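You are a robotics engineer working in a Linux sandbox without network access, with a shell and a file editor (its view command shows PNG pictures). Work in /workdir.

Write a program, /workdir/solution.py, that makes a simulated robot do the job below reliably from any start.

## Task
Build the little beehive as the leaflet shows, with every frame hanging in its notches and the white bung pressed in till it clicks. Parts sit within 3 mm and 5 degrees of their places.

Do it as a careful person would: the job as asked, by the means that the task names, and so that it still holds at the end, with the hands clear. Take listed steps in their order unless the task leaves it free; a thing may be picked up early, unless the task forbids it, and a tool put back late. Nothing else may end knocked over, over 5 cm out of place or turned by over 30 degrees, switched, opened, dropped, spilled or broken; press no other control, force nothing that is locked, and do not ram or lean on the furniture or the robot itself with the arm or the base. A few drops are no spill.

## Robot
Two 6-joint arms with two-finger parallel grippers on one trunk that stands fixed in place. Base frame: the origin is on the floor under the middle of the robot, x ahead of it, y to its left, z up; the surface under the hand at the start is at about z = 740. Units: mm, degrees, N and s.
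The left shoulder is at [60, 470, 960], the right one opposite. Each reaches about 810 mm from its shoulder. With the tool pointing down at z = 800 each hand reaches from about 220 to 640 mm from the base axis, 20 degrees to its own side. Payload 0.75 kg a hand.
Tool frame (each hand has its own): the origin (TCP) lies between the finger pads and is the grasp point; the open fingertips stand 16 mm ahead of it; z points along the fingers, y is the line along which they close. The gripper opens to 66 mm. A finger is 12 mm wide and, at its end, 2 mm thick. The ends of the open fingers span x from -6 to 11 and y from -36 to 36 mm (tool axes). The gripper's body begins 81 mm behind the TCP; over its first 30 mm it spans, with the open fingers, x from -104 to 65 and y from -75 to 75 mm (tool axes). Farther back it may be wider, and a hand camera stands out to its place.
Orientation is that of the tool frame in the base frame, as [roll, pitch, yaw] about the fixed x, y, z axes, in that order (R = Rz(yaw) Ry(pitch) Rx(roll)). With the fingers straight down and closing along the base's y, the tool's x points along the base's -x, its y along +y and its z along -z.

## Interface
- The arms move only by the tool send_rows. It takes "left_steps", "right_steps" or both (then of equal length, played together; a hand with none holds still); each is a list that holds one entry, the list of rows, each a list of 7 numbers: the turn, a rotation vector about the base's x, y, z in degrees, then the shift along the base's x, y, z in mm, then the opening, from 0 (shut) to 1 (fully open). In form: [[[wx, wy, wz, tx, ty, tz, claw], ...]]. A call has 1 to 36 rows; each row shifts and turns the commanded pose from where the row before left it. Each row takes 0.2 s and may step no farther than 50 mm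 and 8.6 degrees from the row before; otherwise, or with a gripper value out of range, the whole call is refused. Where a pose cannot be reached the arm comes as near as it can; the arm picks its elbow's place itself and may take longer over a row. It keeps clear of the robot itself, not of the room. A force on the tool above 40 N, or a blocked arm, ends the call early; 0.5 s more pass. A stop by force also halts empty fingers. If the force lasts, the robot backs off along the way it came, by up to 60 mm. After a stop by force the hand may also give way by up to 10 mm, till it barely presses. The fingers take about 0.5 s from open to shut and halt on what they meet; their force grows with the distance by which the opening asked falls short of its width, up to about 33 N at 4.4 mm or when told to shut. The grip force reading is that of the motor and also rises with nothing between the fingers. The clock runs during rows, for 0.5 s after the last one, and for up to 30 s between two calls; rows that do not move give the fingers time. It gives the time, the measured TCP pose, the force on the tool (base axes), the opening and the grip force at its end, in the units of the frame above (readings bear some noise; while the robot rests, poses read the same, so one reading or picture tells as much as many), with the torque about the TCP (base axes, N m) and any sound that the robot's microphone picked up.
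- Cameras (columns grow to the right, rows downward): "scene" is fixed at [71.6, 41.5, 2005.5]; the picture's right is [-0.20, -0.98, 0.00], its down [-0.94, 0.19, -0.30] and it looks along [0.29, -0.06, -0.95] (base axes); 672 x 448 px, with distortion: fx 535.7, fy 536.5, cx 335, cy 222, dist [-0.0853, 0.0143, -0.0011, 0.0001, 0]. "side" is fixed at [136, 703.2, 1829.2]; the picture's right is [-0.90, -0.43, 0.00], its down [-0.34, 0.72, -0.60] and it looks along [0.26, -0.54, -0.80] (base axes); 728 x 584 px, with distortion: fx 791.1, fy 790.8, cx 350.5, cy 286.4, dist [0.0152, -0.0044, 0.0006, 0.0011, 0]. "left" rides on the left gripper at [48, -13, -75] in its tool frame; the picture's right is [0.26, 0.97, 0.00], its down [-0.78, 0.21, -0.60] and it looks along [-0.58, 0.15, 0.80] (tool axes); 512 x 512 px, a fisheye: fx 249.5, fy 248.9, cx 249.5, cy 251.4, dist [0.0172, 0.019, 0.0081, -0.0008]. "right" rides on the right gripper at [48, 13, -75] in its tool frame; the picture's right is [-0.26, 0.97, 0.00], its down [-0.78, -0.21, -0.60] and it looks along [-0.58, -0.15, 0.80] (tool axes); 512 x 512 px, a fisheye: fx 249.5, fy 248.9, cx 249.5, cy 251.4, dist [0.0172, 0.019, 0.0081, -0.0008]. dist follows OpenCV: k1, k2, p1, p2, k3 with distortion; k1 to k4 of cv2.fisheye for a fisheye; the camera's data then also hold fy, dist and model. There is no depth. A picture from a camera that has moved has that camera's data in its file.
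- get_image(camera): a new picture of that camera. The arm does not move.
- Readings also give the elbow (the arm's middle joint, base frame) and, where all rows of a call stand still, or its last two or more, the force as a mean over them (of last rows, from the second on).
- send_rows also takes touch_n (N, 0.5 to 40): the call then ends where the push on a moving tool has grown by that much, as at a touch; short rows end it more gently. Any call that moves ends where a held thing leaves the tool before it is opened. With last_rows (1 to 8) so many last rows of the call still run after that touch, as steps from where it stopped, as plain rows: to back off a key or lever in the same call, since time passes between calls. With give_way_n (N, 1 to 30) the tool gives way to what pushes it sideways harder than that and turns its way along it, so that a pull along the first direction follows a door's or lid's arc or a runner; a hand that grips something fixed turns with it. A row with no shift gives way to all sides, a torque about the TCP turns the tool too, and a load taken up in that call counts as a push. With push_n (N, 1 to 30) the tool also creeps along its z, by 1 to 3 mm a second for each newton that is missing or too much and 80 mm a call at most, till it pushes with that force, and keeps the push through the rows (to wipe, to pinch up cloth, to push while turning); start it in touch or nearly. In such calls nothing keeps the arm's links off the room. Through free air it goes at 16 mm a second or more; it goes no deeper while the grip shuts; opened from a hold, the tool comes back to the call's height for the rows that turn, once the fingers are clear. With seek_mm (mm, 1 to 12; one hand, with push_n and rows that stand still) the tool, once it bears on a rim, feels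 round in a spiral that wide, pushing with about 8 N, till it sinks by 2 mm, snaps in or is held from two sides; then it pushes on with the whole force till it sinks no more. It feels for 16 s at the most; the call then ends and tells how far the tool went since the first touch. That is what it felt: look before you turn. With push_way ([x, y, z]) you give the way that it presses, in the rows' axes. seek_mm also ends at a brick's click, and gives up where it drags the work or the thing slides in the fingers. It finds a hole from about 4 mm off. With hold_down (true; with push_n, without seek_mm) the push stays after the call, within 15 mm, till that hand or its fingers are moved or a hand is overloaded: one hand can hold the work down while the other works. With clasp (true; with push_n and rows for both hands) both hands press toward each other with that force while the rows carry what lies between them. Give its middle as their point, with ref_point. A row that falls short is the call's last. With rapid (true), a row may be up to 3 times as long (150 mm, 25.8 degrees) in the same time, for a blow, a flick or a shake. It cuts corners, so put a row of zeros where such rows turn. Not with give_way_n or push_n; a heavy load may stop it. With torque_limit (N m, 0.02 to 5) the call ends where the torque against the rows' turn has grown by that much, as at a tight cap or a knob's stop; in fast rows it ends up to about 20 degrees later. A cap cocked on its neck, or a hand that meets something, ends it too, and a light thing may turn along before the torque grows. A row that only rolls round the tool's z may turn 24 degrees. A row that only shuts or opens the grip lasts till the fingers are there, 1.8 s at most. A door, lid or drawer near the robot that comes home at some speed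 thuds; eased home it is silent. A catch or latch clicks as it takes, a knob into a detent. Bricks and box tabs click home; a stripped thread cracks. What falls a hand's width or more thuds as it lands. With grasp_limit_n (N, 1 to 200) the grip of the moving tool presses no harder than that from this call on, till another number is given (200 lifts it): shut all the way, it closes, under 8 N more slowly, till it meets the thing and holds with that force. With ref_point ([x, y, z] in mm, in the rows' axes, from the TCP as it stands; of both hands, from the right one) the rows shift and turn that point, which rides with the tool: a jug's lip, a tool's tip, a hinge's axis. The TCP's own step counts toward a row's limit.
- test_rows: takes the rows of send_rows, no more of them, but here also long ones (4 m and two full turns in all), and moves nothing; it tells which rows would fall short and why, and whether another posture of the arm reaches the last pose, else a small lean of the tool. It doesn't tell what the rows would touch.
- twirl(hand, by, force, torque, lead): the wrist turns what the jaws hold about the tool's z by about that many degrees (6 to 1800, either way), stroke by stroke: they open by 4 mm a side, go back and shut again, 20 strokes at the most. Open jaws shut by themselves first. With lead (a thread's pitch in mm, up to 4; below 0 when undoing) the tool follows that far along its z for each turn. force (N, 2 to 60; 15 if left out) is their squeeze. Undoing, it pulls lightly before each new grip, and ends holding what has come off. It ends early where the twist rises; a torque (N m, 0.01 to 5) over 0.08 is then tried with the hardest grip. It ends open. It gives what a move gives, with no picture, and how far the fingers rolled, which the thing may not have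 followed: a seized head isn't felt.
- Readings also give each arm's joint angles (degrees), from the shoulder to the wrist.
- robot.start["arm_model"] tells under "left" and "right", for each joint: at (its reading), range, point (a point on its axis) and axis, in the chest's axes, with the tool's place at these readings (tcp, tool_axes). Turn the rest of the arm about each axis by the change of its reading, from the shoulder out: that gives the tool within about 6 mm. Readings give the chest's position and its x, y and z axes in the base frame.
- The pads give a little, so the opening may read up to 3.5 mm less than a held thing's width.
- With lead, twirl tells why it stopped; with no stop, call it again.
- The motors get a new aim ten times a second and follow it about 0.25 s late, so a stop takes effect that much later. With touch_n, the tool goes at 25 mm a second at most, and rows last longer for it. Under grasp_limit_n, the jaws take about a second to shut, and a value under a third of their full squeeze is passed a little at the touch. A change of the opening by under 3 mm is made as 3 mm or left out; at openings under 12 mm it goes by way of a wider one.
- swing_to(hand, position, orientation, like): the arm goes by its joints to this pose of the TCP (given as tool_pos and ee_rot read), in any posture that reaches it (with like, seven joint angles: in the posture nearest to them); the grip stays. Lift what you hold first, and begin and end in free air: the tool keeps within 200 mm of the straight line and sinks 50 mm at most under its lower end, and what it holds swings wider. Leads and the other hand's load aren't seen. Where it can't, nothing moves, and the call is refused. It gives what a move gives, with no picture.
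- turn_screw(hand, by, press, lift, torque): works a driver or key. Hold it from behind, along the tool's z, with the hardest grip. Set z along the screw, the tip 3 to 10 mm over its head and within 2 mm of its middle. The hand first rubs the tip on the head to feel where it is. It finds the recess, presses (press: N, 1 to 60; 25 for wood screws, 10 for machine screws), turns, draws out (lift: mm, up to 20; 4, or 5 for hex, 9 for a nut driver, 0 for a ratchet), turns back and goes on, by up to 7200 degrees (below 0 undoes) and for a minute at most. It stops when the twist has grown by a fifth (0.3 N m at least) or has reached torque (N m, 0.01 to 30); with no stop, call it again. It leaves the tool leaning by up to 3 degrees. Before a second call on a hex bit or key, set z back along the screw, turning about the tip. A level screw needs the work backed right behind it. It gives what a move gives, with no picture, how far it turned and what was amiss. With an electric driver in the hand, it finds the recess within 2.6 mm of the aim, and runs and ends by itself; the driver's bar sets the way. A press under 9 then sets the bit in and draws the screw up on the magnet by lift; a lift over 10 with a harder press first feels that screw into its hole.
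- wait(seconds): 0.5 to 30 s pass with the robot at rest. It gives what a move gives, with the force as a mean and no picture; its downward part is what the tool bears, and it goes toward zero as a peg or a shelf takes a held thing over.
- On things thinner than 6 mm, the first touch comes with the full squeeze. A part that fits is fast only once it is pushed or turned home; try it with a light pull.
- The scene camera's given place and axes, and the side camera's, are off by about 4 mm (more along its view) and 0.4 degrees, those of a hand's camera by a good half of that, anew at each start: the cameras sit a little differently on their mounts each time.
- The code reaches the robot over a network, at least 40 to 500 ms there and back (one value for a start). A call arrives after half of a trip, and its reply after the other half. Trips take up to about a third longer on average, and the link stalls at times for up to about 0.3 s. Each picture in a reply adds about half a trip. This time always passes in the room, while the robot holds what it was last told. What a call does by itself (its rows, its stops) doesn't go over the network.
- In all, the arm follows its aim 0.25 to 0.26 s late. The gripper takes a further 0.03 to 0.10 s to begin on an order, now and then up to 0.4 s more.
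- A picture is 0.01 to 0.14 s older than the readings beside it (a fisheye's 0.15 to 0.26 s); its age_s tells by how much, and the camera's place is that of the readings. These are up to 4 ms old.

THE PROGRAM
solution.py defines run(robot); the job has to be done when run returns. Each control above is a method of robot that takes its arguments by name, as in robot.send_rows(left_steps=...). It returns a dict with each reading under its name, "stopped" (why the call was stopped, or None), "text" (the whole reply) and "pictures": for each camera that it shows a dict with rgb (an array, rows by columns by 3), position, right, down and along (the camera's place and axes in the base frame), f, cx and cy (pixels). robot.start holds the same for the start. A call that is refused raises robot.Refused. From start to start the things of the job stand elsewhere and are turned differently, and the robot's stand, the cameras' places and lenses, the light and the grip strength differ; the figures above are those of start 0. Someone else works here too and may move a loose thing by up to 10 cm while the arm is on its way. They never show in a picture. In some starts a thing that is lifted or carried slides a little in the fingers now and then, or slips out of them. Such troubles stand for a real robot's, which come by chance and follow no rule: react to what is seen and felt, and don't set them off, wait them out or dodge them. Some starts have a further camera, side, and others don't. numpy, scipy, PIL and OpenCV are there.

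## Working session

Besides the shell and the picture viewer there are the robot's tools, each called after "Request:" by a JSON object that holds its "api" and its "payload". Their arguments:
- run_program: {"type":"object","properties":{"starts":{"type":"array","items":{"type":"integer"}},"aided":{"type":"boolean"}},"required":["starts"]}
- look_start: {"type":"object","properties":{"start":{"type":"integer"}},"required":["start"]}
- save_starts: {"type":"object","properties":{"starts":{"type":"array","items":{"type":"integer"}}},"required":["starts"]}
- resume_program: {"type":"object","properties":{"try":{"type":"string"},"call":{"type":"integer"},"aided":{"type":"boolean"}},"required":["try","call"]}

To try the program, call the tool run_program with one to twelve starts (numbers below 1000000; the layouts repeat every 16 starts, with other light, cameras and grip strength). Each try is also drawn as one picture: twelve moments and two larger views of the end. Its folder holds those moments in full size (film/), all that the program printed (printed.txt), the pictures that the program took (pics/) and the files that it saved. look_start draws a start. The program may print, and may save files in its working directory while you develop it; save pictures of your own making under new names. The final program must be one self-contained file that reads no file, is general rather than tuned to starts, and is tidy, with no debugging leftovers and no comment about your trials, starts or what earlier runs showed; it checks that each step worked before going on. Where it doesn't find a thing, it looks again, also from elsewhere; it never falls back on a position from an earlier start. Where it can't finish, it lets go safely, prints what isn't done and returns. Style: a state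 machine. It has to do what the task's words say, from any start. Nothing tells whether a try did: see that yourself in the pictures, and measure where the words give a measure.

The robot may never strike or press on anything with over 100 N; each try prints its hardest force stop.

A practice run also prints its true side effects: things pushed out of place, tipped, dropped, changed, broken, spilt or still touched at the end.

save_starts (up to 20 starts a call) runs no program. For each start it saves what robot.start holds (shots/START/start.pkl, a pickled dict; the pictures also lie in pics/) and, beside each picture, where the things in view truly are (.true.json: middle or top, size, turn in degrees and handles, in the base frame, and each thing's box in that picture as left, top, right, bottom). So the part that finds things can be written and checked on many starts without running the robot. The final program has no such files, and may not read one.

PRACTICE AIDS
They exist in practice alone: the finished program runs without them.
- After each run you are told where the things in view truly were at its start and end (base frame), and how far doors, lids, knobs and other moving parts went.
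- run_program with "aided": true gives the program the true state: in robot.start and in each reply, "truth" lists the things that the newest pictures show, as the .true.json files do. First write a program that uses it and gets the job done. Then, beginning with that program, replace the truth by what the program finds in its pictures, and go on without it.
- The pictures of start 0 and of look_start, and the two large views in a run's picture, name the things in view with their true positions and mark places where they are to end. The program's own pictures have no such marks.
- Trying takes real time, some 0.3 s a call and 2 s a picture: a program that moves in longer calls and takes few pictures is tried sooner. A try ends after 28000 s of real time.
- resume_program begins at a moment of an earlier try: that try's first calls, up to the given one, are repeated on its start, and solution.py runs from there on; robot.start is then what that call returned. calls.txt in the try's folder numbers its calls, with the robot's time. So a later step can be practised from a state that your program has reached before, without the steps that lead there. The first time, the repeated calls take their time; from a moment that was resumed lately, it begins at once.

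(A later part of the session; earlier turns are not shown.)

```bash
cd /workdir; cat src/g_grips.py src/h_plan.py
```

```text
# ---------------------------------------------------------------------------------------------------- seats and grips

Station = collections.namedtuple('Station', 'height within along lean free', defaults=(0, 0, False))


class Seat:
    """A part's place: the poses that count, the stations on the way down to it, how far the part may slide
    home by itself, and the kind of part whose play moves the place."""

    def __init__(self, kind, place, yaws, approach, slide=0, guide=None):
        self.kind, self.axes, self.poses = kind, place, [place @ turned(z=yaw) for yaw in yaws]
        self.approach, self.above, self.slide, self.guide = approach, approach[0].height, slide, guide

    def stations(self, place, slide, side=1):
        """The stations down to where the part is let go, with its poses; a leaning part leads with one side's corner."""
        side = side if self.approach[0].lean else 1
        return [(s, self.axes @ at(side * s.along, 0, s.height) @ turned(y=side * s.lean) @ inverse(self.axes) @ place)
                for s in [s for s in self.approach if s.height > slide + 4] + [Station(slide, 2.5)]]

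    def hive(self):
        """What stands before this part goes in."""
        return [(shape_of('floor'), np.eye(4))] + [(shape_of(s.kind), s.poses[0]) for s in LEAFLET[:LEAFLET.index(self)]]


def in_air(height, within, along=0, lean=0):
    return Station(height, within, along, lean, True)


def corner_first(lean):
    """One corner enters its groove, is moved to the groove's back, and the other corner follows."""
    return [in_air(140, 1.0, -2.5, lean), in_air(127.5, 1.8, -2, lean), in_air(125.5, 1.0, 0.6, lean),
            Station(112, 2.5, 0.5, 0.6 * lean), Station(88, 2.5), Station(45, 2.5)]


EITHER = (0, 180)
LEAFLET = [
    Seat('side wall', at(0, 62, FLOOR_TOP), [0], corner_first(3.5), slide=40),
    Seat('side wall', at(0, -62, FLOOR_TOP), [0], corner_first(3.5), slide=40),
    Seat('end wall', at(107, 0, FLOOR_TOP, -90), EITHER, corner_first(5.5), slide=40),
    Seat('entrance wall', at(-107, 0, FLOOR_TOP, -90), [0], corner_first(5.5), slide=40),
    Seat('gate', at(-114.5, 0, FLOOR_TOP), [-90],
         [in_air(112, 3, -9), in_air(62, 2, -5, -3), in_air(42, 1.0, -0.5, -3), Station(38, 1.5, 1, -3), Station(26, 2.5, 0.6, -2)],
         slide=12, guide='entrance wall'),
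    Seat('feeder', at(77, 0, FLOOR_TOP), EITHER, [in_air(140, 2, -5), in_air(106, 1.2, -5), in_air(70, 2, -2), in_air(11, 0.8)],
         slide=3),
    Seat('excluder', at(EXCLUDER_NOTCH, 0, WALL_TOP), EITHER, [in_air(106, 1.2), in_air(70, 1.8), in_air(13, 0.9)],
         slide=4, guide='side wall'),
    *(Seat('frame', at(x, 0, WALL_TOP), EITHER, [in_air(98, 1.8), in_air(50, 2.5), in_air(13, 0.9)], slide=4, guide='side wall')
      for x in FRAME_NOTCHES),
    Seat('crown board', at(z=WALL_TOP), [0], [in_air(45, 2.5), in_air(31, 1.3), Station(17, 2.5)]),
    Seat('bung', at(HOLE_X, 0, WALL_TOP), range(0, 360, 30), [in_air(35, 2), in_air(10, 0.7)], guide='crown board'),
    Seat('roof', at(z=POST_TOP - 30), EITHER, [in_air(50, 3), in_air(36, 1.6), in_air(5, 1.2)]),
]

# Ridges to take a thing by: middle of the top, yaw, width, places along it, depth of the tips, depth per cos(tilt).
HANDLES = {
    'side wall': [((0, 0, 100), 0, 10, range(-75, 76, 15), 20, 12)],
    'end wall': [((0, 0, 100), 0, 10, range(-40, 41, 10), 12, 12)],
    'entrance wall': [((0, 0, 100), 0, 10, range(-40, 41, 10), 12, 12)],
    'gate': [((0, -9, 51.5), 90, 24, [0], 10, 3)],
    'feeder': [((0, 0, 84), 0, 11, (-5, 0, 5), 10, 3), ((15.5, 0, 84), 90, 2.6, (-20, 20), 12, 3),
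               ((-15.5, 0, 84), 90, 2.6, (-20, 20), 12, 3)],
    'excluder': [((0, 0, 0), 90, 8, range(-40, 41, 10), 9, 4)],
    'frame': [((0, 0, 0), 90, 18, range(-40, 41, 10), 8, 3)],
    'crown board': [((0, 0, 21.6), 0, 16, range(-20, 21, 10), 13, 0)],
    'bung': [((0, 0, 19.6), yaw, 30, [0], 9.5, 0) for yaw in range(0, 180, 30)],
    'roof': [((0, 0, 55), 0, 17, range(-20, 21, 5), 15.5, 0)],
    'floor': [((x, y, POST_TOP), yaw, 23.4, (0, 6, 12), 20, 3) for x in (-107, 107) for y in (-62, 62) for yaw in (0, 90)],
}
WEIGHT = {'side wall': 1.0, 'end wall': 0.55, 'entrance wall': 0.55, 'feeder': 0.6, 'crown board': 1.0, 'roof': 3.0,
          'floor': 10.0}
TILTS = (-20, 0, 10, 20, 30, 40, 50, 60, 68)
HOVER = 55


class Grip:
    """Where the tool is in a thing's axes while it holds the thing."""

    def __init__(self, tool, width, cost):
        self.tool, self.width, self.cost = tool, width, cost

    def room(self, T, obstacles, gap):
        """The gripper's clearance, opened by this gap, while the thing is at T."""
        return clearance(apply(T @ self.tool, hand_skin(round(min(self.width + gap, FULL_OPENING)))), obstacles, 8)


@functools.lru_cache(None)
def grips_of(kind):
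    grips = []
    for top, yaw, width, places, depth, more in HANDLES[kind]:
        for side, place, tilt in itertools.product((0, 180), places, TILTS):
            sin, cos = np.sin(np.radians(tilt)), np.cos(np.radians(tilt))
            tool = at(*top, yaw + side) @ tool_pose((place, 0, 5.5 * abs(sin) - depth - more * cos), 0, tilt)
            lever = norm((tool @ PAD)[:2, 3] - (top[:2] if kind == 'floor' else 0)) * WEIGHT.get(kind, 0.4)
            grip = Grip(tool, width, (lever / 50) ** 2 + ((tilt - 15) / 55) ** 2)
            if grip.room(np.eye(4), [(shape_of(kind), np.eye(4))], 5) > 1:
                grips.append(grip)
    return grips


@functools.lru_cache(None)
def ways_into(seat):
    """(grip, the part's pose in the hive, the height at which the fingers let go, cost) for all that fit."""
    ways = []
    for grip, T in itertools.product(grips_of(seat.kind), seat.poses):
        for slide in np.unique(np.linspace(0, seat.slide, 5 if seat.slide > 10 else 2)):
            room = grip.room(at(z=slide) @ T, seat.hive, 4)
            if room > 1:
                ways.append((grip, T, slide, grip.cost + 0.4 * slide / max(seat.slide, 1) + max(0, 4 - room) / 6))
                break
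    return ways


def effort(q):
    """The cost of working in these postures."""
    awkward = strain(q)
    return np.where(awkward < 1, 2 * awkward ** 4, np.inf)


def picks_of(arm, part, obstacles):
    """The cost, and the part's lean, for each grip by which an arm can take a part from where it is.
    A wall that is too far away can be tipped toward the arm in its rack."""
    grips, picks = grips_of(part.kind), {}
    tools = np.array([grip.tool for grip in grips])
    in_rack = part.root.kind == 'rack'
    lift = 25 if in_rack or part.root.kind in ('block', part.kind) else 100
    for lean in (0, -7, 7, -13, 13) if in_rack else (0,):
        T = part.pose @ turned(x=lean)
        costs = np.maximum(*(effort(arm.posture(T @ at(z=z) @ tools)) for z in (0, lift))) / 2 + (lean / 8) ** 2
        for grip, cost in zip(grips, costs):
            if (cost < picks.get(grip, [np.inf])[0] and grip.room(T, obstacles, 12 + 3.5 * abs(lean)) > 1.5
                    and grip.room(at(z=HOVER) @ T, obstacles, FULL_OPENING) > 6):
                picks[grip] = cost, lean
    return picks


def hooks_of(kind):
    """Grips that are rolled toward either finger: too skew to lift a thing, but good to draw it over the table."""
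    hooks = []
    for grip, roll in itertools.product(grips_of(kind), (-30, -20, -10, 0, 10, 20, 30)):
        rise = (grip.width / 2 + 7) * abs(np.sin(np.radians(roll)))
        tool = at(z=rise) @ grip.tool @ pose(FINGERTIP, (roll, 0, 0)) @ pose(-FINGERTIP)
        hooks.append(Grip(tool, grip.width + abs(roll) / 4, grip.cost + (roll / 20) ** 2))
    return hooks


# ---------------------------------------------------------------------------------------------------- planning

HIVE_MIDDLE = at(x=-20)


def outline(shape, T):
    return cv2.convexHull(np.float32(apply(T, shape.corners)[:, :2]))[:, 0]


class TableMap:
    """How far each spot lies from some (shape, pose) pairs, and from just beyond the table's edge."""
    CELL = 2.0

    def __init__(self, obstacles, table):
        free = np.zeros(np.int32(np.ptp(WORK_AREA, axis=0) / self.CELL)[::-1], np.uint8)
        cv2.fillConvexPoly(free, self.cells(table), 1)
        free = cv2.dilate(free, np.ones((11, 11)))
        for shape, T in obstacles:
            cv2.fillConvexPoly(free, self.cells(outline(shape, T)), 0)
        self.distance = (ndimage.distance_transform_edt(free) - ndimage.distance_transform_edt(1 - free)) * self.CELL

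    def cells(self, spots):
        return np.int32(np.rint((np.clip(spots, WORK_AREA[0], WORK_AREA[1] - self.CELL) - WORK_AREA[0]) / self.CELL))

    def room(self, stands, half):
        """The clearance of a rectangle with these half sizes at each stand (x, y, yaw)."""
        grid = np.array(list(itertools.product(*(np.linspace(-h, h, int(h / 8) + 2) for h in half))))
        grid = grid[(abs(grid) == half).any(1) | (np.arange(len(grid)) % 3 == 0)]
        cos, sin = np.cos(np.radians(stands[:, 2])), np.sin(np.radians(stands[:, 2]))
        least = np.inf
        for x, y in grid:
            i, j = self.cells(stands[:, :2] + np.c_[cos * x - sin * y, sin * x + cos * y]).T
            least = np.minimum(least, self.distance[j, i])
        return least


class HiveRoutes:
    """All stands (x, y, yaw) of the hive's middle on a grid, and the cost of sliding it between them."""
    AXES = (np.arange(310, 721, 10.0), np.arange(-330, 201, 10.0), np.arange(-180, 180, 7.5))
    HALF = (139, 74)
    SHIFT_COST = 1.5

    def __init__(self, table, start):
        axes = [axis + value - axis[abs(axis - value).argmin()] for axis, value in zip(self.AXES, start)]
        stands = np.stack(np.meshgrid(*axes, indexing='ij'), -1)
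        room = table.room(stands.reshape(-1, 3), self.HALF).reshape(stands.shape[:3])
        free = room >= min(5, table.room(start[None], self.HALF)[0] - 1)
        self.stands, self.toll = stands[free], 1 + np.maximum(0, 16 - room[free]) ** 2 / 30
        self.here = norm(self.stands - start, axis=1).argmin()
        number = np.pad(np.where(free, np.cumsum(free).reshape(free.shape) - 1, -1), ((1, 1), (1, 1), (0, 0)),
                        constant_values=-1)
        joins = []
        for step in list(itertools.product((-1, 0, 1), repeat=3))[:13]:
            other = np.roll(number, step, (0, 1, 2))
            a, b = number[(number >= 0) & (other >= 0)], other[(number >= 0) & (other >= 0)]
            joins.append((norm(np.multiply(step, (0.04, 0.04, 0.1))) * (self.toll[a] + self.toll[b]) / 2, a, b))
        cost, a, b = map(np.concatenate, zip(*joins))
        count = len(self.stands)
        self.graph = sparse.csr_matrix((np.r_[cost, cost], (np.r_[a, b], np.r_[b, a])), (count, count + 1))

    def cheapest(self, costs):
        """The least total of steps that have these costs by stand, and the route that leads to each step."""
        ahead, count, choices = 0, len(self.stands), []
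        for number, cost in reversed(list(enumerate(costs))):
            staying = ahead + np.minimum(cost, OUT_OF_REACH) + 0.01
            graph = sparse.vstack([self.graph * (1 + 0.04 * number), sparse.csr_matrix(np.r_[staying, 0])])
            moving, toward = csgraph.dijkstra(graph, indices=count, return_predecessors=True)
            ahead = np.minimum(staying, moving[:count] + self.SHIFT_COST)
            choices.insert(0, (ahead < staying, toward))
        path, routes = [self.here], []
        for moves, toward in choices:
            path = path[-1:]
            while moves[path[0]] and toward[path[-1]] != count:
                path.append(toward[path[-1]])
            routes.append(np.c_[self.stands[path, :2], np.unwrap(self.stands[path, 2], period=360)])
        return ahead[self.here], routes

    def plan(self, steps):
        """The cheapest routes, leaving out stands at which the hand would meet something."""
        costs = [step.cost(self.stands) for step in steps]
        for _ in range(12):
            total, routes = self.cheapest(costs)
            extras = [min(step.best(hive_at(route[-1]))[0], OUT_OF_REACH) - cost[self.near(route[-1]).argmin()]
                      for step, route, cost in zip(steps, routes, costs)]
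            if max(extras) < 2:
                break
            for extra, route, cost in zip(extras, routes, costs):
                cost += (extra >= 2) * extra * (self.near(route[-1]) < 25)
        return total + sum(extra for extra in extras if extra >= 2), routes

    def near(self, stand):
        return np.hypot(norm(self.stands[:, :2] - stand[:2], axis=1), 2 * wrap(self.stands[:, 2] - stand[2]))


def stand_of(T):
    return np.r_[(T @ HIVE_MIDDLE)[:2, 3], yaw_of(T)]


def hive_at(stand):
    return at(*stand[:2], TABLE_Z, stand[2]) @ inverse(HIVE_MIDDLE)


OUT_OF_REACH = 50.0
Way = collections.namedtuple('Way', 'arm grip lean place slide cost')


class Reach:
    """What the best of some ways into a seat costs an arm, by the hive's distance and turn from its shoulder."""
    DISTANCES, TURNS = np.arange(380, 860, 10), np.arange(-180, 181, 5)
    HIVES = np.array([hive_at((d, 0, t)) for d, t in itertools.product(DISTANCES, TURNS)])

    def __init__(self, arm, seat, ways):
        self.arm, self.ways = arm, ways
        self.tools = np.array([[at(z=z) @ way.place @ way.grip.tool for z in (way.slide, seat.above)] for way in ways])
        best = np.full(len(self.HIVES), OUT_OF_REACH)
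        for way, tools in zip(ways, np.round(at(z=-SHOULDER[arm.side][2]) @ self.tools, 6) + 0):
            best = np.minimum(best, way.cost + self.efforts(tools.tobytes()))
        self.table = best.reshape(len(self.DISTANCES), -1)

    @staticmethod
    @functools.lru_cache(None)
    def efforts(tools):
        return np.float16(effort(joints_for(Reach.HIVES @ np.frombuffer(tools).reshape(2, 1, 4, 4))).max(0))

    def cost(self, stands, margin=6):
        x, y = (stands[:, :2] - self.arm.shoulder.pose[:2, 3]).T
        turn = wrap(stands[:, 2] - np.degrees(np.arctan2(y, x)))
        cells = [(np.hypot(x, y) + margin - self.DISTANCES[0]) / 10, (turn - self.TURNS[0]) / 5]
        return ndimage.map_coordinates(self.table, cells, order=1, cval=OUT_OF_REACH)

    def priced(self, hive):
        return [(way.cost + cost, way) for way, cost in zip(self.ways, effort(self.arm.posture(hive @ self.tools)).max(1))]


class Step:
    """A part, its seat, and the ways in which the arms can take it there past some obstacles."""

    def __init__(self, arms, seat, part, obstacles, failures):
        self.seat, self.part, self.obstacles = seat, part, obstacles
        picks = [picks_of(arm, part, obstacles) for arm in arms]
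        self.too_far = not any(grip in pick for pick in picks for grip, *_ in ways_into(seat))
        if self.too_far:        # it will be drawn nearer first
            nearest = min(arms, key=lambda arm: apart(arm.shoulder.pose, part.pose)[0])
            picks = [dict.fromkeys(grips_of(part.kind) if arm is nearest else [], (0, 0)) for arm in arms]
        ways = [[Way(arm, grip, pick[grip][1], place, slide, cost + pick[grip][0] + failures[arm, grip])
                 for grip, place, slide, cost in ways_into(seat) if grip in pick] for arm, pick in zip(arms, picks)]
        self.reaches = [Reach(arm, seat, own) for arm, own in zip(arms, ways) if own]

    def cost(self, stands):
        return np.min([reach.cost(stands) for reach in self.reaches], 0)

    def best(self, hive):
        """The cheapest way that is free with the hive at this pose, and its cost."""
        built = [(shape, hive @ T) for shape, T in self.seat.hive]
        for cost, way in sorted((priced for reach in self.reaches for priced in reach.priced(hive)), key=lambda p: p[0]):
            if (cost < np.inf and way.grip.room(hive @ at(z=way.slide) @ way.place, self.obstacles, 8) > 5
                    and (self.too_far or self.part.root.kind == 'floor' or way.grip.room(self.part.pose, built, 24) > 5
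                         and way.grip.room(at(z=HOVER) @ self.part.pose, built, FULL_OPENING) > 5)):
                return cost, way
        return np.inf, None
```

```bash
cd /workdir; cat src/i_bench.py src/j_hands.py
```

```text
# ---------------------------------------------------------------------------------------------------- the workbench

# Things that stand on the table, the plainest to see first, with the parts that they hold at the outset.
STANDS = {
    'leaflet': [], 'roof': [],
    'rack': [('side wall', at(0, 0, 8)), ('side wall', at(0, 52, 8)), ('end wall', at(68, -52, 8)),
             ('entrance wall', at(-68, -52, 8))],
    'cradle': [('frame', at(x, 0, 110.3)) for x in (44, 0, -44, -88)] + [('excluder', at(88, 0, 110.3))],
    'crown board': [], 'feeder': [], 'floor': [], 'block': [('gate', at(-27.5, 0, 4))], 'bung': [],
}
ON_TABLE = np.array([1, 1, 0.03, 0.02, 0.02, 0.7])
IN_STAND = (0.7, 0.7, 0.3, 1.0, 0.5, 0.4)
IN_SEAT = (0.6, 0.6, 0.3, 0.4, 0.4, 0.4)


def rest_pose(kind):
    return at(z=TABLE_Z + 2) @ turned(y=-60) if kind == 'leaflet' else at(z=TABLE_Z)


class Bench:
    """The robot, what it believes about the table, and its ways of looking and of getting about."""

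    def __init__(self, robot):
        self.robot, self.belief, self.rng = robot, Belief(), np.random.default_rng(0)
        self.arms = [Arm(robot, self.belief, side) for side in SHOULDER]
        self.fixed_cameras = [name for name in ('scene', 'side') if name in robot.start['pictures']]
        self.cameras = {arm.side: arm.camera for arm in self.arms}
        for name in self.fixed_cameras:
            given = Picture.given_pose(robot.start['pictures'][name])
            self.cameras[name] = Camera(self.belief, None, given, (4, 4, 7, 0.35, 0.35, 0.35))
        self.bodies = []
        for kind, parts in STANDS.items():
            stand = Body(self.belief, kind)
            self.bodies += [stand] + [Body(self.belief, part, stand, T, IN_STAND) for part, T in parts]
        self.hive = self.body('floor')
        self.table = table_outline(Picture(robot.start['pictures']['scene'], self.cameras['scene']))
        self.doubtful, self.hole_votes = [], 0

    def body(self, kind):
        return next(body for body in self.bodies if body.kind == kind)

    def other(self, arm):
        return self.arms[arm is self.arms[0]]

    def nearest_arm(self, spot):
        return min(self.arms, key=lambda arm: norm(arm.shoulder.pose[:3, 3] - spot))

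    def roots(self):
        return [body for body in self.bodies if body.parent is None]

    def group(self, root):
        return [body for body in self.bodies if body.rides_on(root)]

    def besides(self, *roots):
        return [body for body in self.bodies if body.found and not any(map(body.rides_on, roots))]

    def obstacles(self, *roots):
        return placed(self.besides(*roots)) + [(shape_of('table'), np.eye(4))]

    # ------------------------------------------------------------------------------------------------ looking

    def picture(self, name):
        shot = self.robot.get_image(camera=name)['pictures'][name]
        for arm in self.arms:
            if arm.side == name:
                arm.read(Picture.given_pose(shot) @ inverse(CAMERA_MOUNT[name]))
        return self.mask_hands(Picture(shot, self.cameras[name]))

    def mask_hands(self, picture):
        for arm in self.arms:
            if arm.camera is picture.camera:
                picture.reveal_beside(apply(inverse(arm.camera.pose), self.other(arm).spine()), 90)
                for side, cuts in itertools.product((-1, 1), zip(FINGER_CUTS[2:], FINGER_CUTS[3:])):
                    corners = [(x, side * (arm.width / 2 + y), z) for z, *spans in cuts for x in spans[:2] for y in spans[2:]]
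                    picture.hide(apply(inverse(arm.camera.local), corners))
        return picture

    def match(self, picture):
        dev_snap(self, 'm')  # DEV
        Sighting(picture, self.besides()).match_bodies(self.rng)
        self.orient_crown(picture)
        dev_match(self, picture)  # DEV

    def orient_crown(self, picture):
        """The crown board's ends look alike but for the hole, so each picture votes on where that is."""
        crown, eye = self.body('crown board'), inverse(picture.camera.pose)
        if crown.parent or crown.match < GOOD_MATCH:
            return
        patch = np.array(list(itertools.product(np.arange(-14, 15, 2) + HOLE_X, range(-14, 15, 2), [5.8])))
        points = apply(eye @ crown.pose, np.vstack([patch, patch * (-1, 1, 1)]))
        if picture.shows(points).all() and (cast(unit(points), placed(self.besides(crown), eye))[0] > norm(points, axis=1)).all():
            logs = cv2.remap(picture.logs, np.float32(picture.project(points).reshape(2, -1, 2)), None, cv2.INTER_LINEAR)
            with_hole, without = norm(tones(logs).std(1) * (1, 3, 3), axis=1)
            self.hole_votes += np.log(with_hole / without) * picture.focal[0] / norm(points[0])
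            if self.hole_votes < 0:
                crown.put(None, crown.local @ turned(z=180), 4 * ON_TABLE)
            self.hole_votes = 0.8 * abs(self.hole_votes)

    def look(self, arm, *loose):
        """Matches a new picture of a hand's camera. Loose things, each given as (body, spread, axes),
        are searched for more widely if they aren't where they were believed to be."""
        picture = self.picture(arm.side)
        if not arm.camera.checked and arm.width > FULL_OPENING - 0.5:
            arm.camera.checked = Sighting(picture, [arm.tool]).match_fingers(self.rng)
        before = self.belief.save()
        self.match(picture)
        for body, spread, axes in loose:
            best = self.agreement(body), before, self.belief.save()
            for factor in (0, -2, 2, -4, 4):
                if best[0] > GOOD_MATCH + 0.1 * (factor == 0) or sum(part.shown for part in self.group(body)) < 25:
                    break
                self.belief.restore(before)
                body.local = body.local @ axes @ pose(turn=factor * spread[3:]) @ inverse(axes)
                body.loosen(spread, axes)
                guess = self.belief.save()
                self.match(picture)
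                if self.agreement(body) > max(best[0] + 0.1, GOOD_MATCH):
                    best = self.agreement(body), guess, self.belief.save()
                self.belief.restore(best[2])
            before = best[1]
        return picture

    def agreement(self, root):
        """What part of the edges of a thing, and of all that it holds, the last picture confirmed."""
        group = self.group(root)
        return sum(body.match * body.shown for body in group) / max(sum(body.shown for body in group), 1)

    def find(self, picture, roots, within=np.inf):
        """Searches a picture for things that stand on the table, and gives those that it found."""
        finder, found = Finder(picture, self.table, self.rng), []
        finder.leave_out(self.besides(*roots))
        for root in roots:
            rest, group, saved, trials = rest_pose(root.kind), self.group(root), self.belief.save(), []
            turn = 30 if root.kind == 'leaflet' else 180        # a leaflet faces its reader
            results = finder.find(placed(group, rest @ inverse(root.pose)), root.pose[:2, 3], within, turn)
            results = dev_find(root, results)  # DEV
            for score, shift in results:
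                root.put(None, shift @ rest, 4 * ON_TABLE)
                root.loosen(np.r_[np.ptp(root.shape.bounds, axis=0)[:2] / 25, 0, 0, 0, 0])
                Sighting(picture, group).match_bodies(self.rng)
                trials.append((score + 3 * self.agreement(root), root.local))
                self.belief.restore(saved)
            worth, place = max(trials, key=lambda trial: trial[0], default=(0, None))
            if worth > 1.8:
                root.put(None, place, 4 * ON_TABLE)
                finder.leave_out(group)
                found.append(root)
                for body in group:
                    body.found = True
        self.match(picture)
        return found

    def locate(self, root):
        """Looks for a thing from ever more places, till a hand's camera has confirmed it."""
        def confirmed():
            arm = self.nearest_arm(root.pose[:3, 3])
            picture = self.inspect(arm, apply(root.pose, root.shape.bounds.mean(0)))
            return self.agreement(root) > GOOD_MATCH or self.find(picture, [root], 150) and self.agreement(root) > GOOD_MATCH

        if root.found and confirmed():
            return
        for name in self.fixed_cameras:
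            for arm in self.arms:
                self.park(arm)
            if self.find(self.picture(name), [root]) and confirmed():
                return
        for y, x in itertools.product((0, 250, -250, -500), (380, 600)):
            spot = np.array([x, y, TABLE_Z + 100])
            if self.find(self.inspect(self.nearest_arm(spot), spot), [root]) and confirmed():
                return
        raise Lost(f'the {root.kind} is nowhere to be seen')

    def confirm(self, arm, body):
        """Makes sure, from where the hand is, that a thing is still in its place."""
        before = body.pose
        body.root.loosen(2 * ON_TABLE)
        picture = self.look(arm)
        if self.agreement(body.root) < GOOD_MATCH:
            if not self.find(picture, [body.root], 150) or self.agreement(body.root) < GOOD_MATCH:
                self.doubtful.append(body.root)
                raise Setback(f'the {body.kind} is not where it was')
        distance, angle = apart(before, body.pose)
        if distance > 12 or angle > 6 and body.kind != 'bung':
            raise Setback(f'the {body.kind} has moved')

    def view_of(self, arm, spot, keep_from=(), side=None):
        """A tool pose from which the arm's camera sees a spot well, if it can from a side (a level direction)."""
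        toward = spot[:2] - arm.shoulder.pose[:2, 3]
        bearing = np.degrees(np.arctan2(toward[1], toward[0]))
        views = []
        for swing, tilt, distance in itertools.product(range(-75, 76, 15), (15, 30, 42, 54), range(150, 420, 30)):
            T = at(yaw=bearing + swing) @ turned(y=180 - tilt)
            T[:3, 3] = spot - apply(T, CAMERA_MOUNT[arm.side][:3, 3] + distance * unit(np.array([-0.2, 0, 1])))
            askew = 0 if side is None else 1 + unit(T[:2, 2]) @ side[:2]
            views.append((distance / 100 + abs(tilt - 45) / 40 + askew + 0.5 * effort(arm.posture(T)), T))
        hands = [(shape_of('hand'), T) for T in (self.other(arm).tool.pose, *keep_from)]
        things = placed(self.besides(arm.tool))
        for cost, T in sorted(views, key=lambda view: view[0]):
            points = apply(T, hand_skin(FULL_OPENING))
            if cost < np.inf and clearance(points, things, 40) >= 40 and clearance(points, hands, 55) >= 55:
                return T
        raise Setback(f'the {arm.side} hand finds no place to look from')

    # ------------------------------------------------------------------------------------------------ getting about

    def route(self, arm, goal, start=None):
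        """Postures that lift the hand and its load, cross over everything and come down on the goal; else None."""
        start = arm.tool.pose if start is None else start
        points = hand_skin(round(max(arm.opening, arm.width)))
        if arm.load:
            points = np.vstack([points, apply(arm.load.local, skin(arm.load.kind, 20))])
        things, hand = placed(self.besides(arm.tool)), [(shape_of('hand'), self.other(arm).tool.pose)]
        berth = clearance(apply(start, points), hand, 35) - 5
        for height in (30, 135, 165, 205, 250):
            A, B = (arm.within_reach(at(z=max(0, TABLE_Z + height - apply(T, points)[:, 2].min())) @ T) for T in (start, goal))
            for crossing in arm.crossings(A, B):
                path = np.vstack([arm.line(A, start=start, spacing=35), crossing, arm.line(goal, start=B, spacing=30)])
                if (strain(path).max() < max(1.15, strain(path[0]) + 0.1) and abs(np.diff(path, axis=0)).max() < 25
                        and all(clearance(apply(arm.pose_at(q), points), things, 22) >= 22 for q in crossing)
                        and all(clearance(apply(arm.pose_at(q), points), hand, berth) >= berth for q in path)):
                    return path
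        return None

    def travel(self, arm, goal):
        path = self.route(arm, goal)
        if path is None and not self.other(arm).load and not self.is_parked(self.other(arm)):
            self.park(self.other(arm))
            path = self.route(arm, goal)
        if path is None:
            raise Setback(f'the {arm.side} hand finds no free way')
        arm.follow(path)

    def is_parked(self, arm):
        return abs(arm.joints.reading - arm.parked).max() < 6

    def park(self, arm):
        if not self.is_parked(arm):
            path = self.route(arm, arm.pose_at(arm.parked))
            if path is None:
                raise Setback(f'the {arm.side} hand finds no free way out')
            arm.follow(path)

    def inspect(self, arm, spot, **options):
        view = self.view_of(arm, spot, **options)
        arm.opening = FULL_OPENING
        self.travel(arm, view)
        return self.look(arm)


# ---------------------------------------------------------------------------------------------------- handling

IN_HAND = np.array([0.8, 0.02, 0.8, 0.04, 1.6, 0.04])     # a held thing slides along the pads and swivels on them

SLID = np.array([3, 3, 0, 0, 0, 3.5])


def misfit(part, goal):
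    """How far, at most, a part's corners lie beside and above where they would be at the goal."""
    rim = part.shape.corners * (1, 1, 0) * (part.kind != 'bung')
    miss = apply(part.pose, rim) - apply(goal, rim)
    return norm(miss[:, :2], axis=1).max(), miss[:, 2].max()


class Hands(Bench):
    """Taking, sliding, steering and letting go of things."""

    def widest_gap(self, grip, T, gaps, obstacles):
        return max(gaps, key=lambda gap: min(grip.room(T, obstacles, gap), 3) + gap / 20)

    def reach_for(self, arm, body, grip, lean=0):
        """Puts the open fingers round a thing."""
        def goal(height):
            return arm.within_reach(at(z=height) @ body.pose @ turned(x=lean) @ grip.tool)

        tips = inverse(grip.tool) @ pose(apply(grip.tool, FINGERTIP))
        if body is self.hive or apart(self.other(arm).tool.pose, goal(0))[0] < 330:
            self.park(self.other(arm))
        arm.opening = FULL_OPENING
        self.travel(arm, goal(HOVER))
        self.confirm(arm, body)
        if not lean:
            arm.opening = min(grip.width + self.widest_gap(grip, body.pose, (8, 12, 18, 24), self.obstacles()), FULL_OPENING)
        for height in (38, 0):
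            arm.guide(tips, goal(height) @ tips)
        self.confirm(arm, body)
        if apart(arm.tool.pose @ tips, goal(0) @ tips)[0] > 1.2:
            arm.guide(tips, goal(0) @ tips)
        if apart(arm.tool.pose @ tips, goal(0) @ tips)[0] > (7 if body.root.kind == 'rack' else 4.5):
            raise Setback(f'the fingers did not get round the {body.kind}')

    def shut_on(self, arm, body, grip):
        arm.relax()
        arm.open_to(0)
        if not max(grip.width - 4.5, 0.5) < arm.width < grip.width + 3:
            raise Setback(f'the fingers missed the {body.kind}')

    def let_go(self, arm):
        """Opens as far as there is room, and rises clear."""
        arm.relax()
        here = Grip(arm.tool.pose, arm.width + 1, 0)
        arm.open_to(here.width + self.widest_gap(here, np.eye(4), (4, 7, 10, 16), self.obstacles()))
        arm.load = None
        arm.rise(45)

    def slide(self, body, grips, path, shut):
        """Slides a thing over the table along as much of a path as one grip allows."""
        others, options = self.obstacles(body), []
        for arm, grip in itertools.product(self.arms, grips):
            costs = effort(arm.posture(path @ grip.tool))
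            count = np.r_[costs, np.inf].argmax()
            if count > 1:
                options.append((grip.cost + costs[:count].max() + self.failures[arm, grip], count, arm, grip))
        best = np.inf, 0, None, None
        for cost, count, arm, grip in sorted(options, key=lambda option: option[0]):
            if cost < best[0] and min(grip.room(body.pose, self.obstacles(), 10),
                                      grip.room(at(z=HOVER) @ body.pose, others, FULL_OPENING) - 5) > 0.8:
                count = next((i for i in range(count) if grip.room(path[i], others, 16) < 6), count)
                cost += (count < len(path)) * 3 * len(path) / max(count - 1, 1e-9)
                best = min(best, (cost, count, arm, grip), key=lambda option: option[0])
        _, count, arm, grip = best
        if count < 2:
            raise Setback(f'no hand can slide the {body.kind}')
        self.failures[arm, grip] += 1
        self.reach_for(arm, body, grip)
        if shut:
            self.shut_on(arm, body, grip)
        else:
            arm.open_to(grip.width + 5)
        pivot, lag = at(*(grip.tool @ PAD)[:2, 3]), np.eye(4)
        stretches, urge = np.array_split(path[1:count], (count + 3) // 5), np.zeros(6)
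        for stretch in stretches + [path[count - 1:count]] * 2:
            postures = arm.line(*(stretch @ lag @ grip.tool), spacing=12)
            body.hand_to(arm.tool)
            try:
                arm.follow(postures, urge)
            finally:
                body.put(None, flat(body.pose, TABLE_Z), 2 * ON_TABLE)
                body.loosen(SLID, pivot)
            self.look(arm, (body, SLID, pivot))
            twist = yaw_of(inverse(body.pose) @ arm.tool.pose @ inverse(grip.tool))
            lag, urge = pivot @ turned(z=twist) @ inverse(pivot), 0.9 * (urge + postures[-1] - arm.joints.reading)
            distance, angle = apart(body.pose, path[count - 1])
            dev_slide(self, arm, body, grip, stretch[-1])  # DEV
            if distance < 6 and angle < 3:
                self.failures[arm, grip] -= 1
                break
            if abs(twist) > 20 or norm(arm.force) > 28 or self.agreement(body) < GOOD_MATCH - 0.1:
                break
        self.let_go(arm)
        body.loosen(SLID, pivot)
        arm.open_to(FULL_OPENING)
        self.look(arm, (body, SLID, pivot))
        if self.agreement(body) < GOOD_MATCH:
            self.doubtful.append(body)

    def post_watcher(self, arm, spot, tools, side):
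        """Brings the free hand to where its camera sees a spot, clear of the working hand's poses, if it can."""
        watcher = self.other(arm)
        try:
            view = self.view_of(watcher, spot, tools, side)
            watcher.opening = FULL_OPENING
            self.travel(watcher, view)
            return [watcher, arm]
        except Setback:
            if not watcher.command_known:
                raise
            self.park(watcher)
            return [arm]

    def watch(self, eyes, part, slip=1):
        """Looks where a held part is now. False if the pictures should show it and don't."""
        pad, matches = inverse(part.local) @ PAD, []
        part.loosen(slip * IN_HAND, pad)
        for arm in eyes:
            loose = [(self.hive, 4 * ON_TABLE, np.eye(4)), (part, 4 * IN_HAND, pad)]
            self.look(arm, *loose[:1 if max(matches, default=0) > GOOD_MATCH else 2])
            matches += [part.match] * int(part.shown > 25 or part.match > GOOD_MATCH)
        return max(matches, default=1) > GOOD_MATCH

    def steer(self, eyes, goal, station):
        """Brings a held part to a pose (a function of the belief) by sight. False if it snags on the way."""
        arm = eyes[-1]
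        part, grasp, high = arm.load, arm.load.local, 0
        for _ in range(4):
            arm.guide(part.local, goal(), station.free, insist=high > 2, within=0.6 * station.within)
            self.hive.loosen((0.15 if station.free else 0.6) * ON_TABLE)
            if not self.watch(eyes, part, 0.5 if station.free else 1):
                return False
            aside, high = misfit(part, goal())
            dev_steer(self, arm, goal())  # DEV
            if aside < station.within and high < 2:
                return True
            if high > 3 and misfit(part, arm.tool.pose @ grasp)[1] > 2.5:
                return False
        return aside < station.within + 1 and high < 3
```

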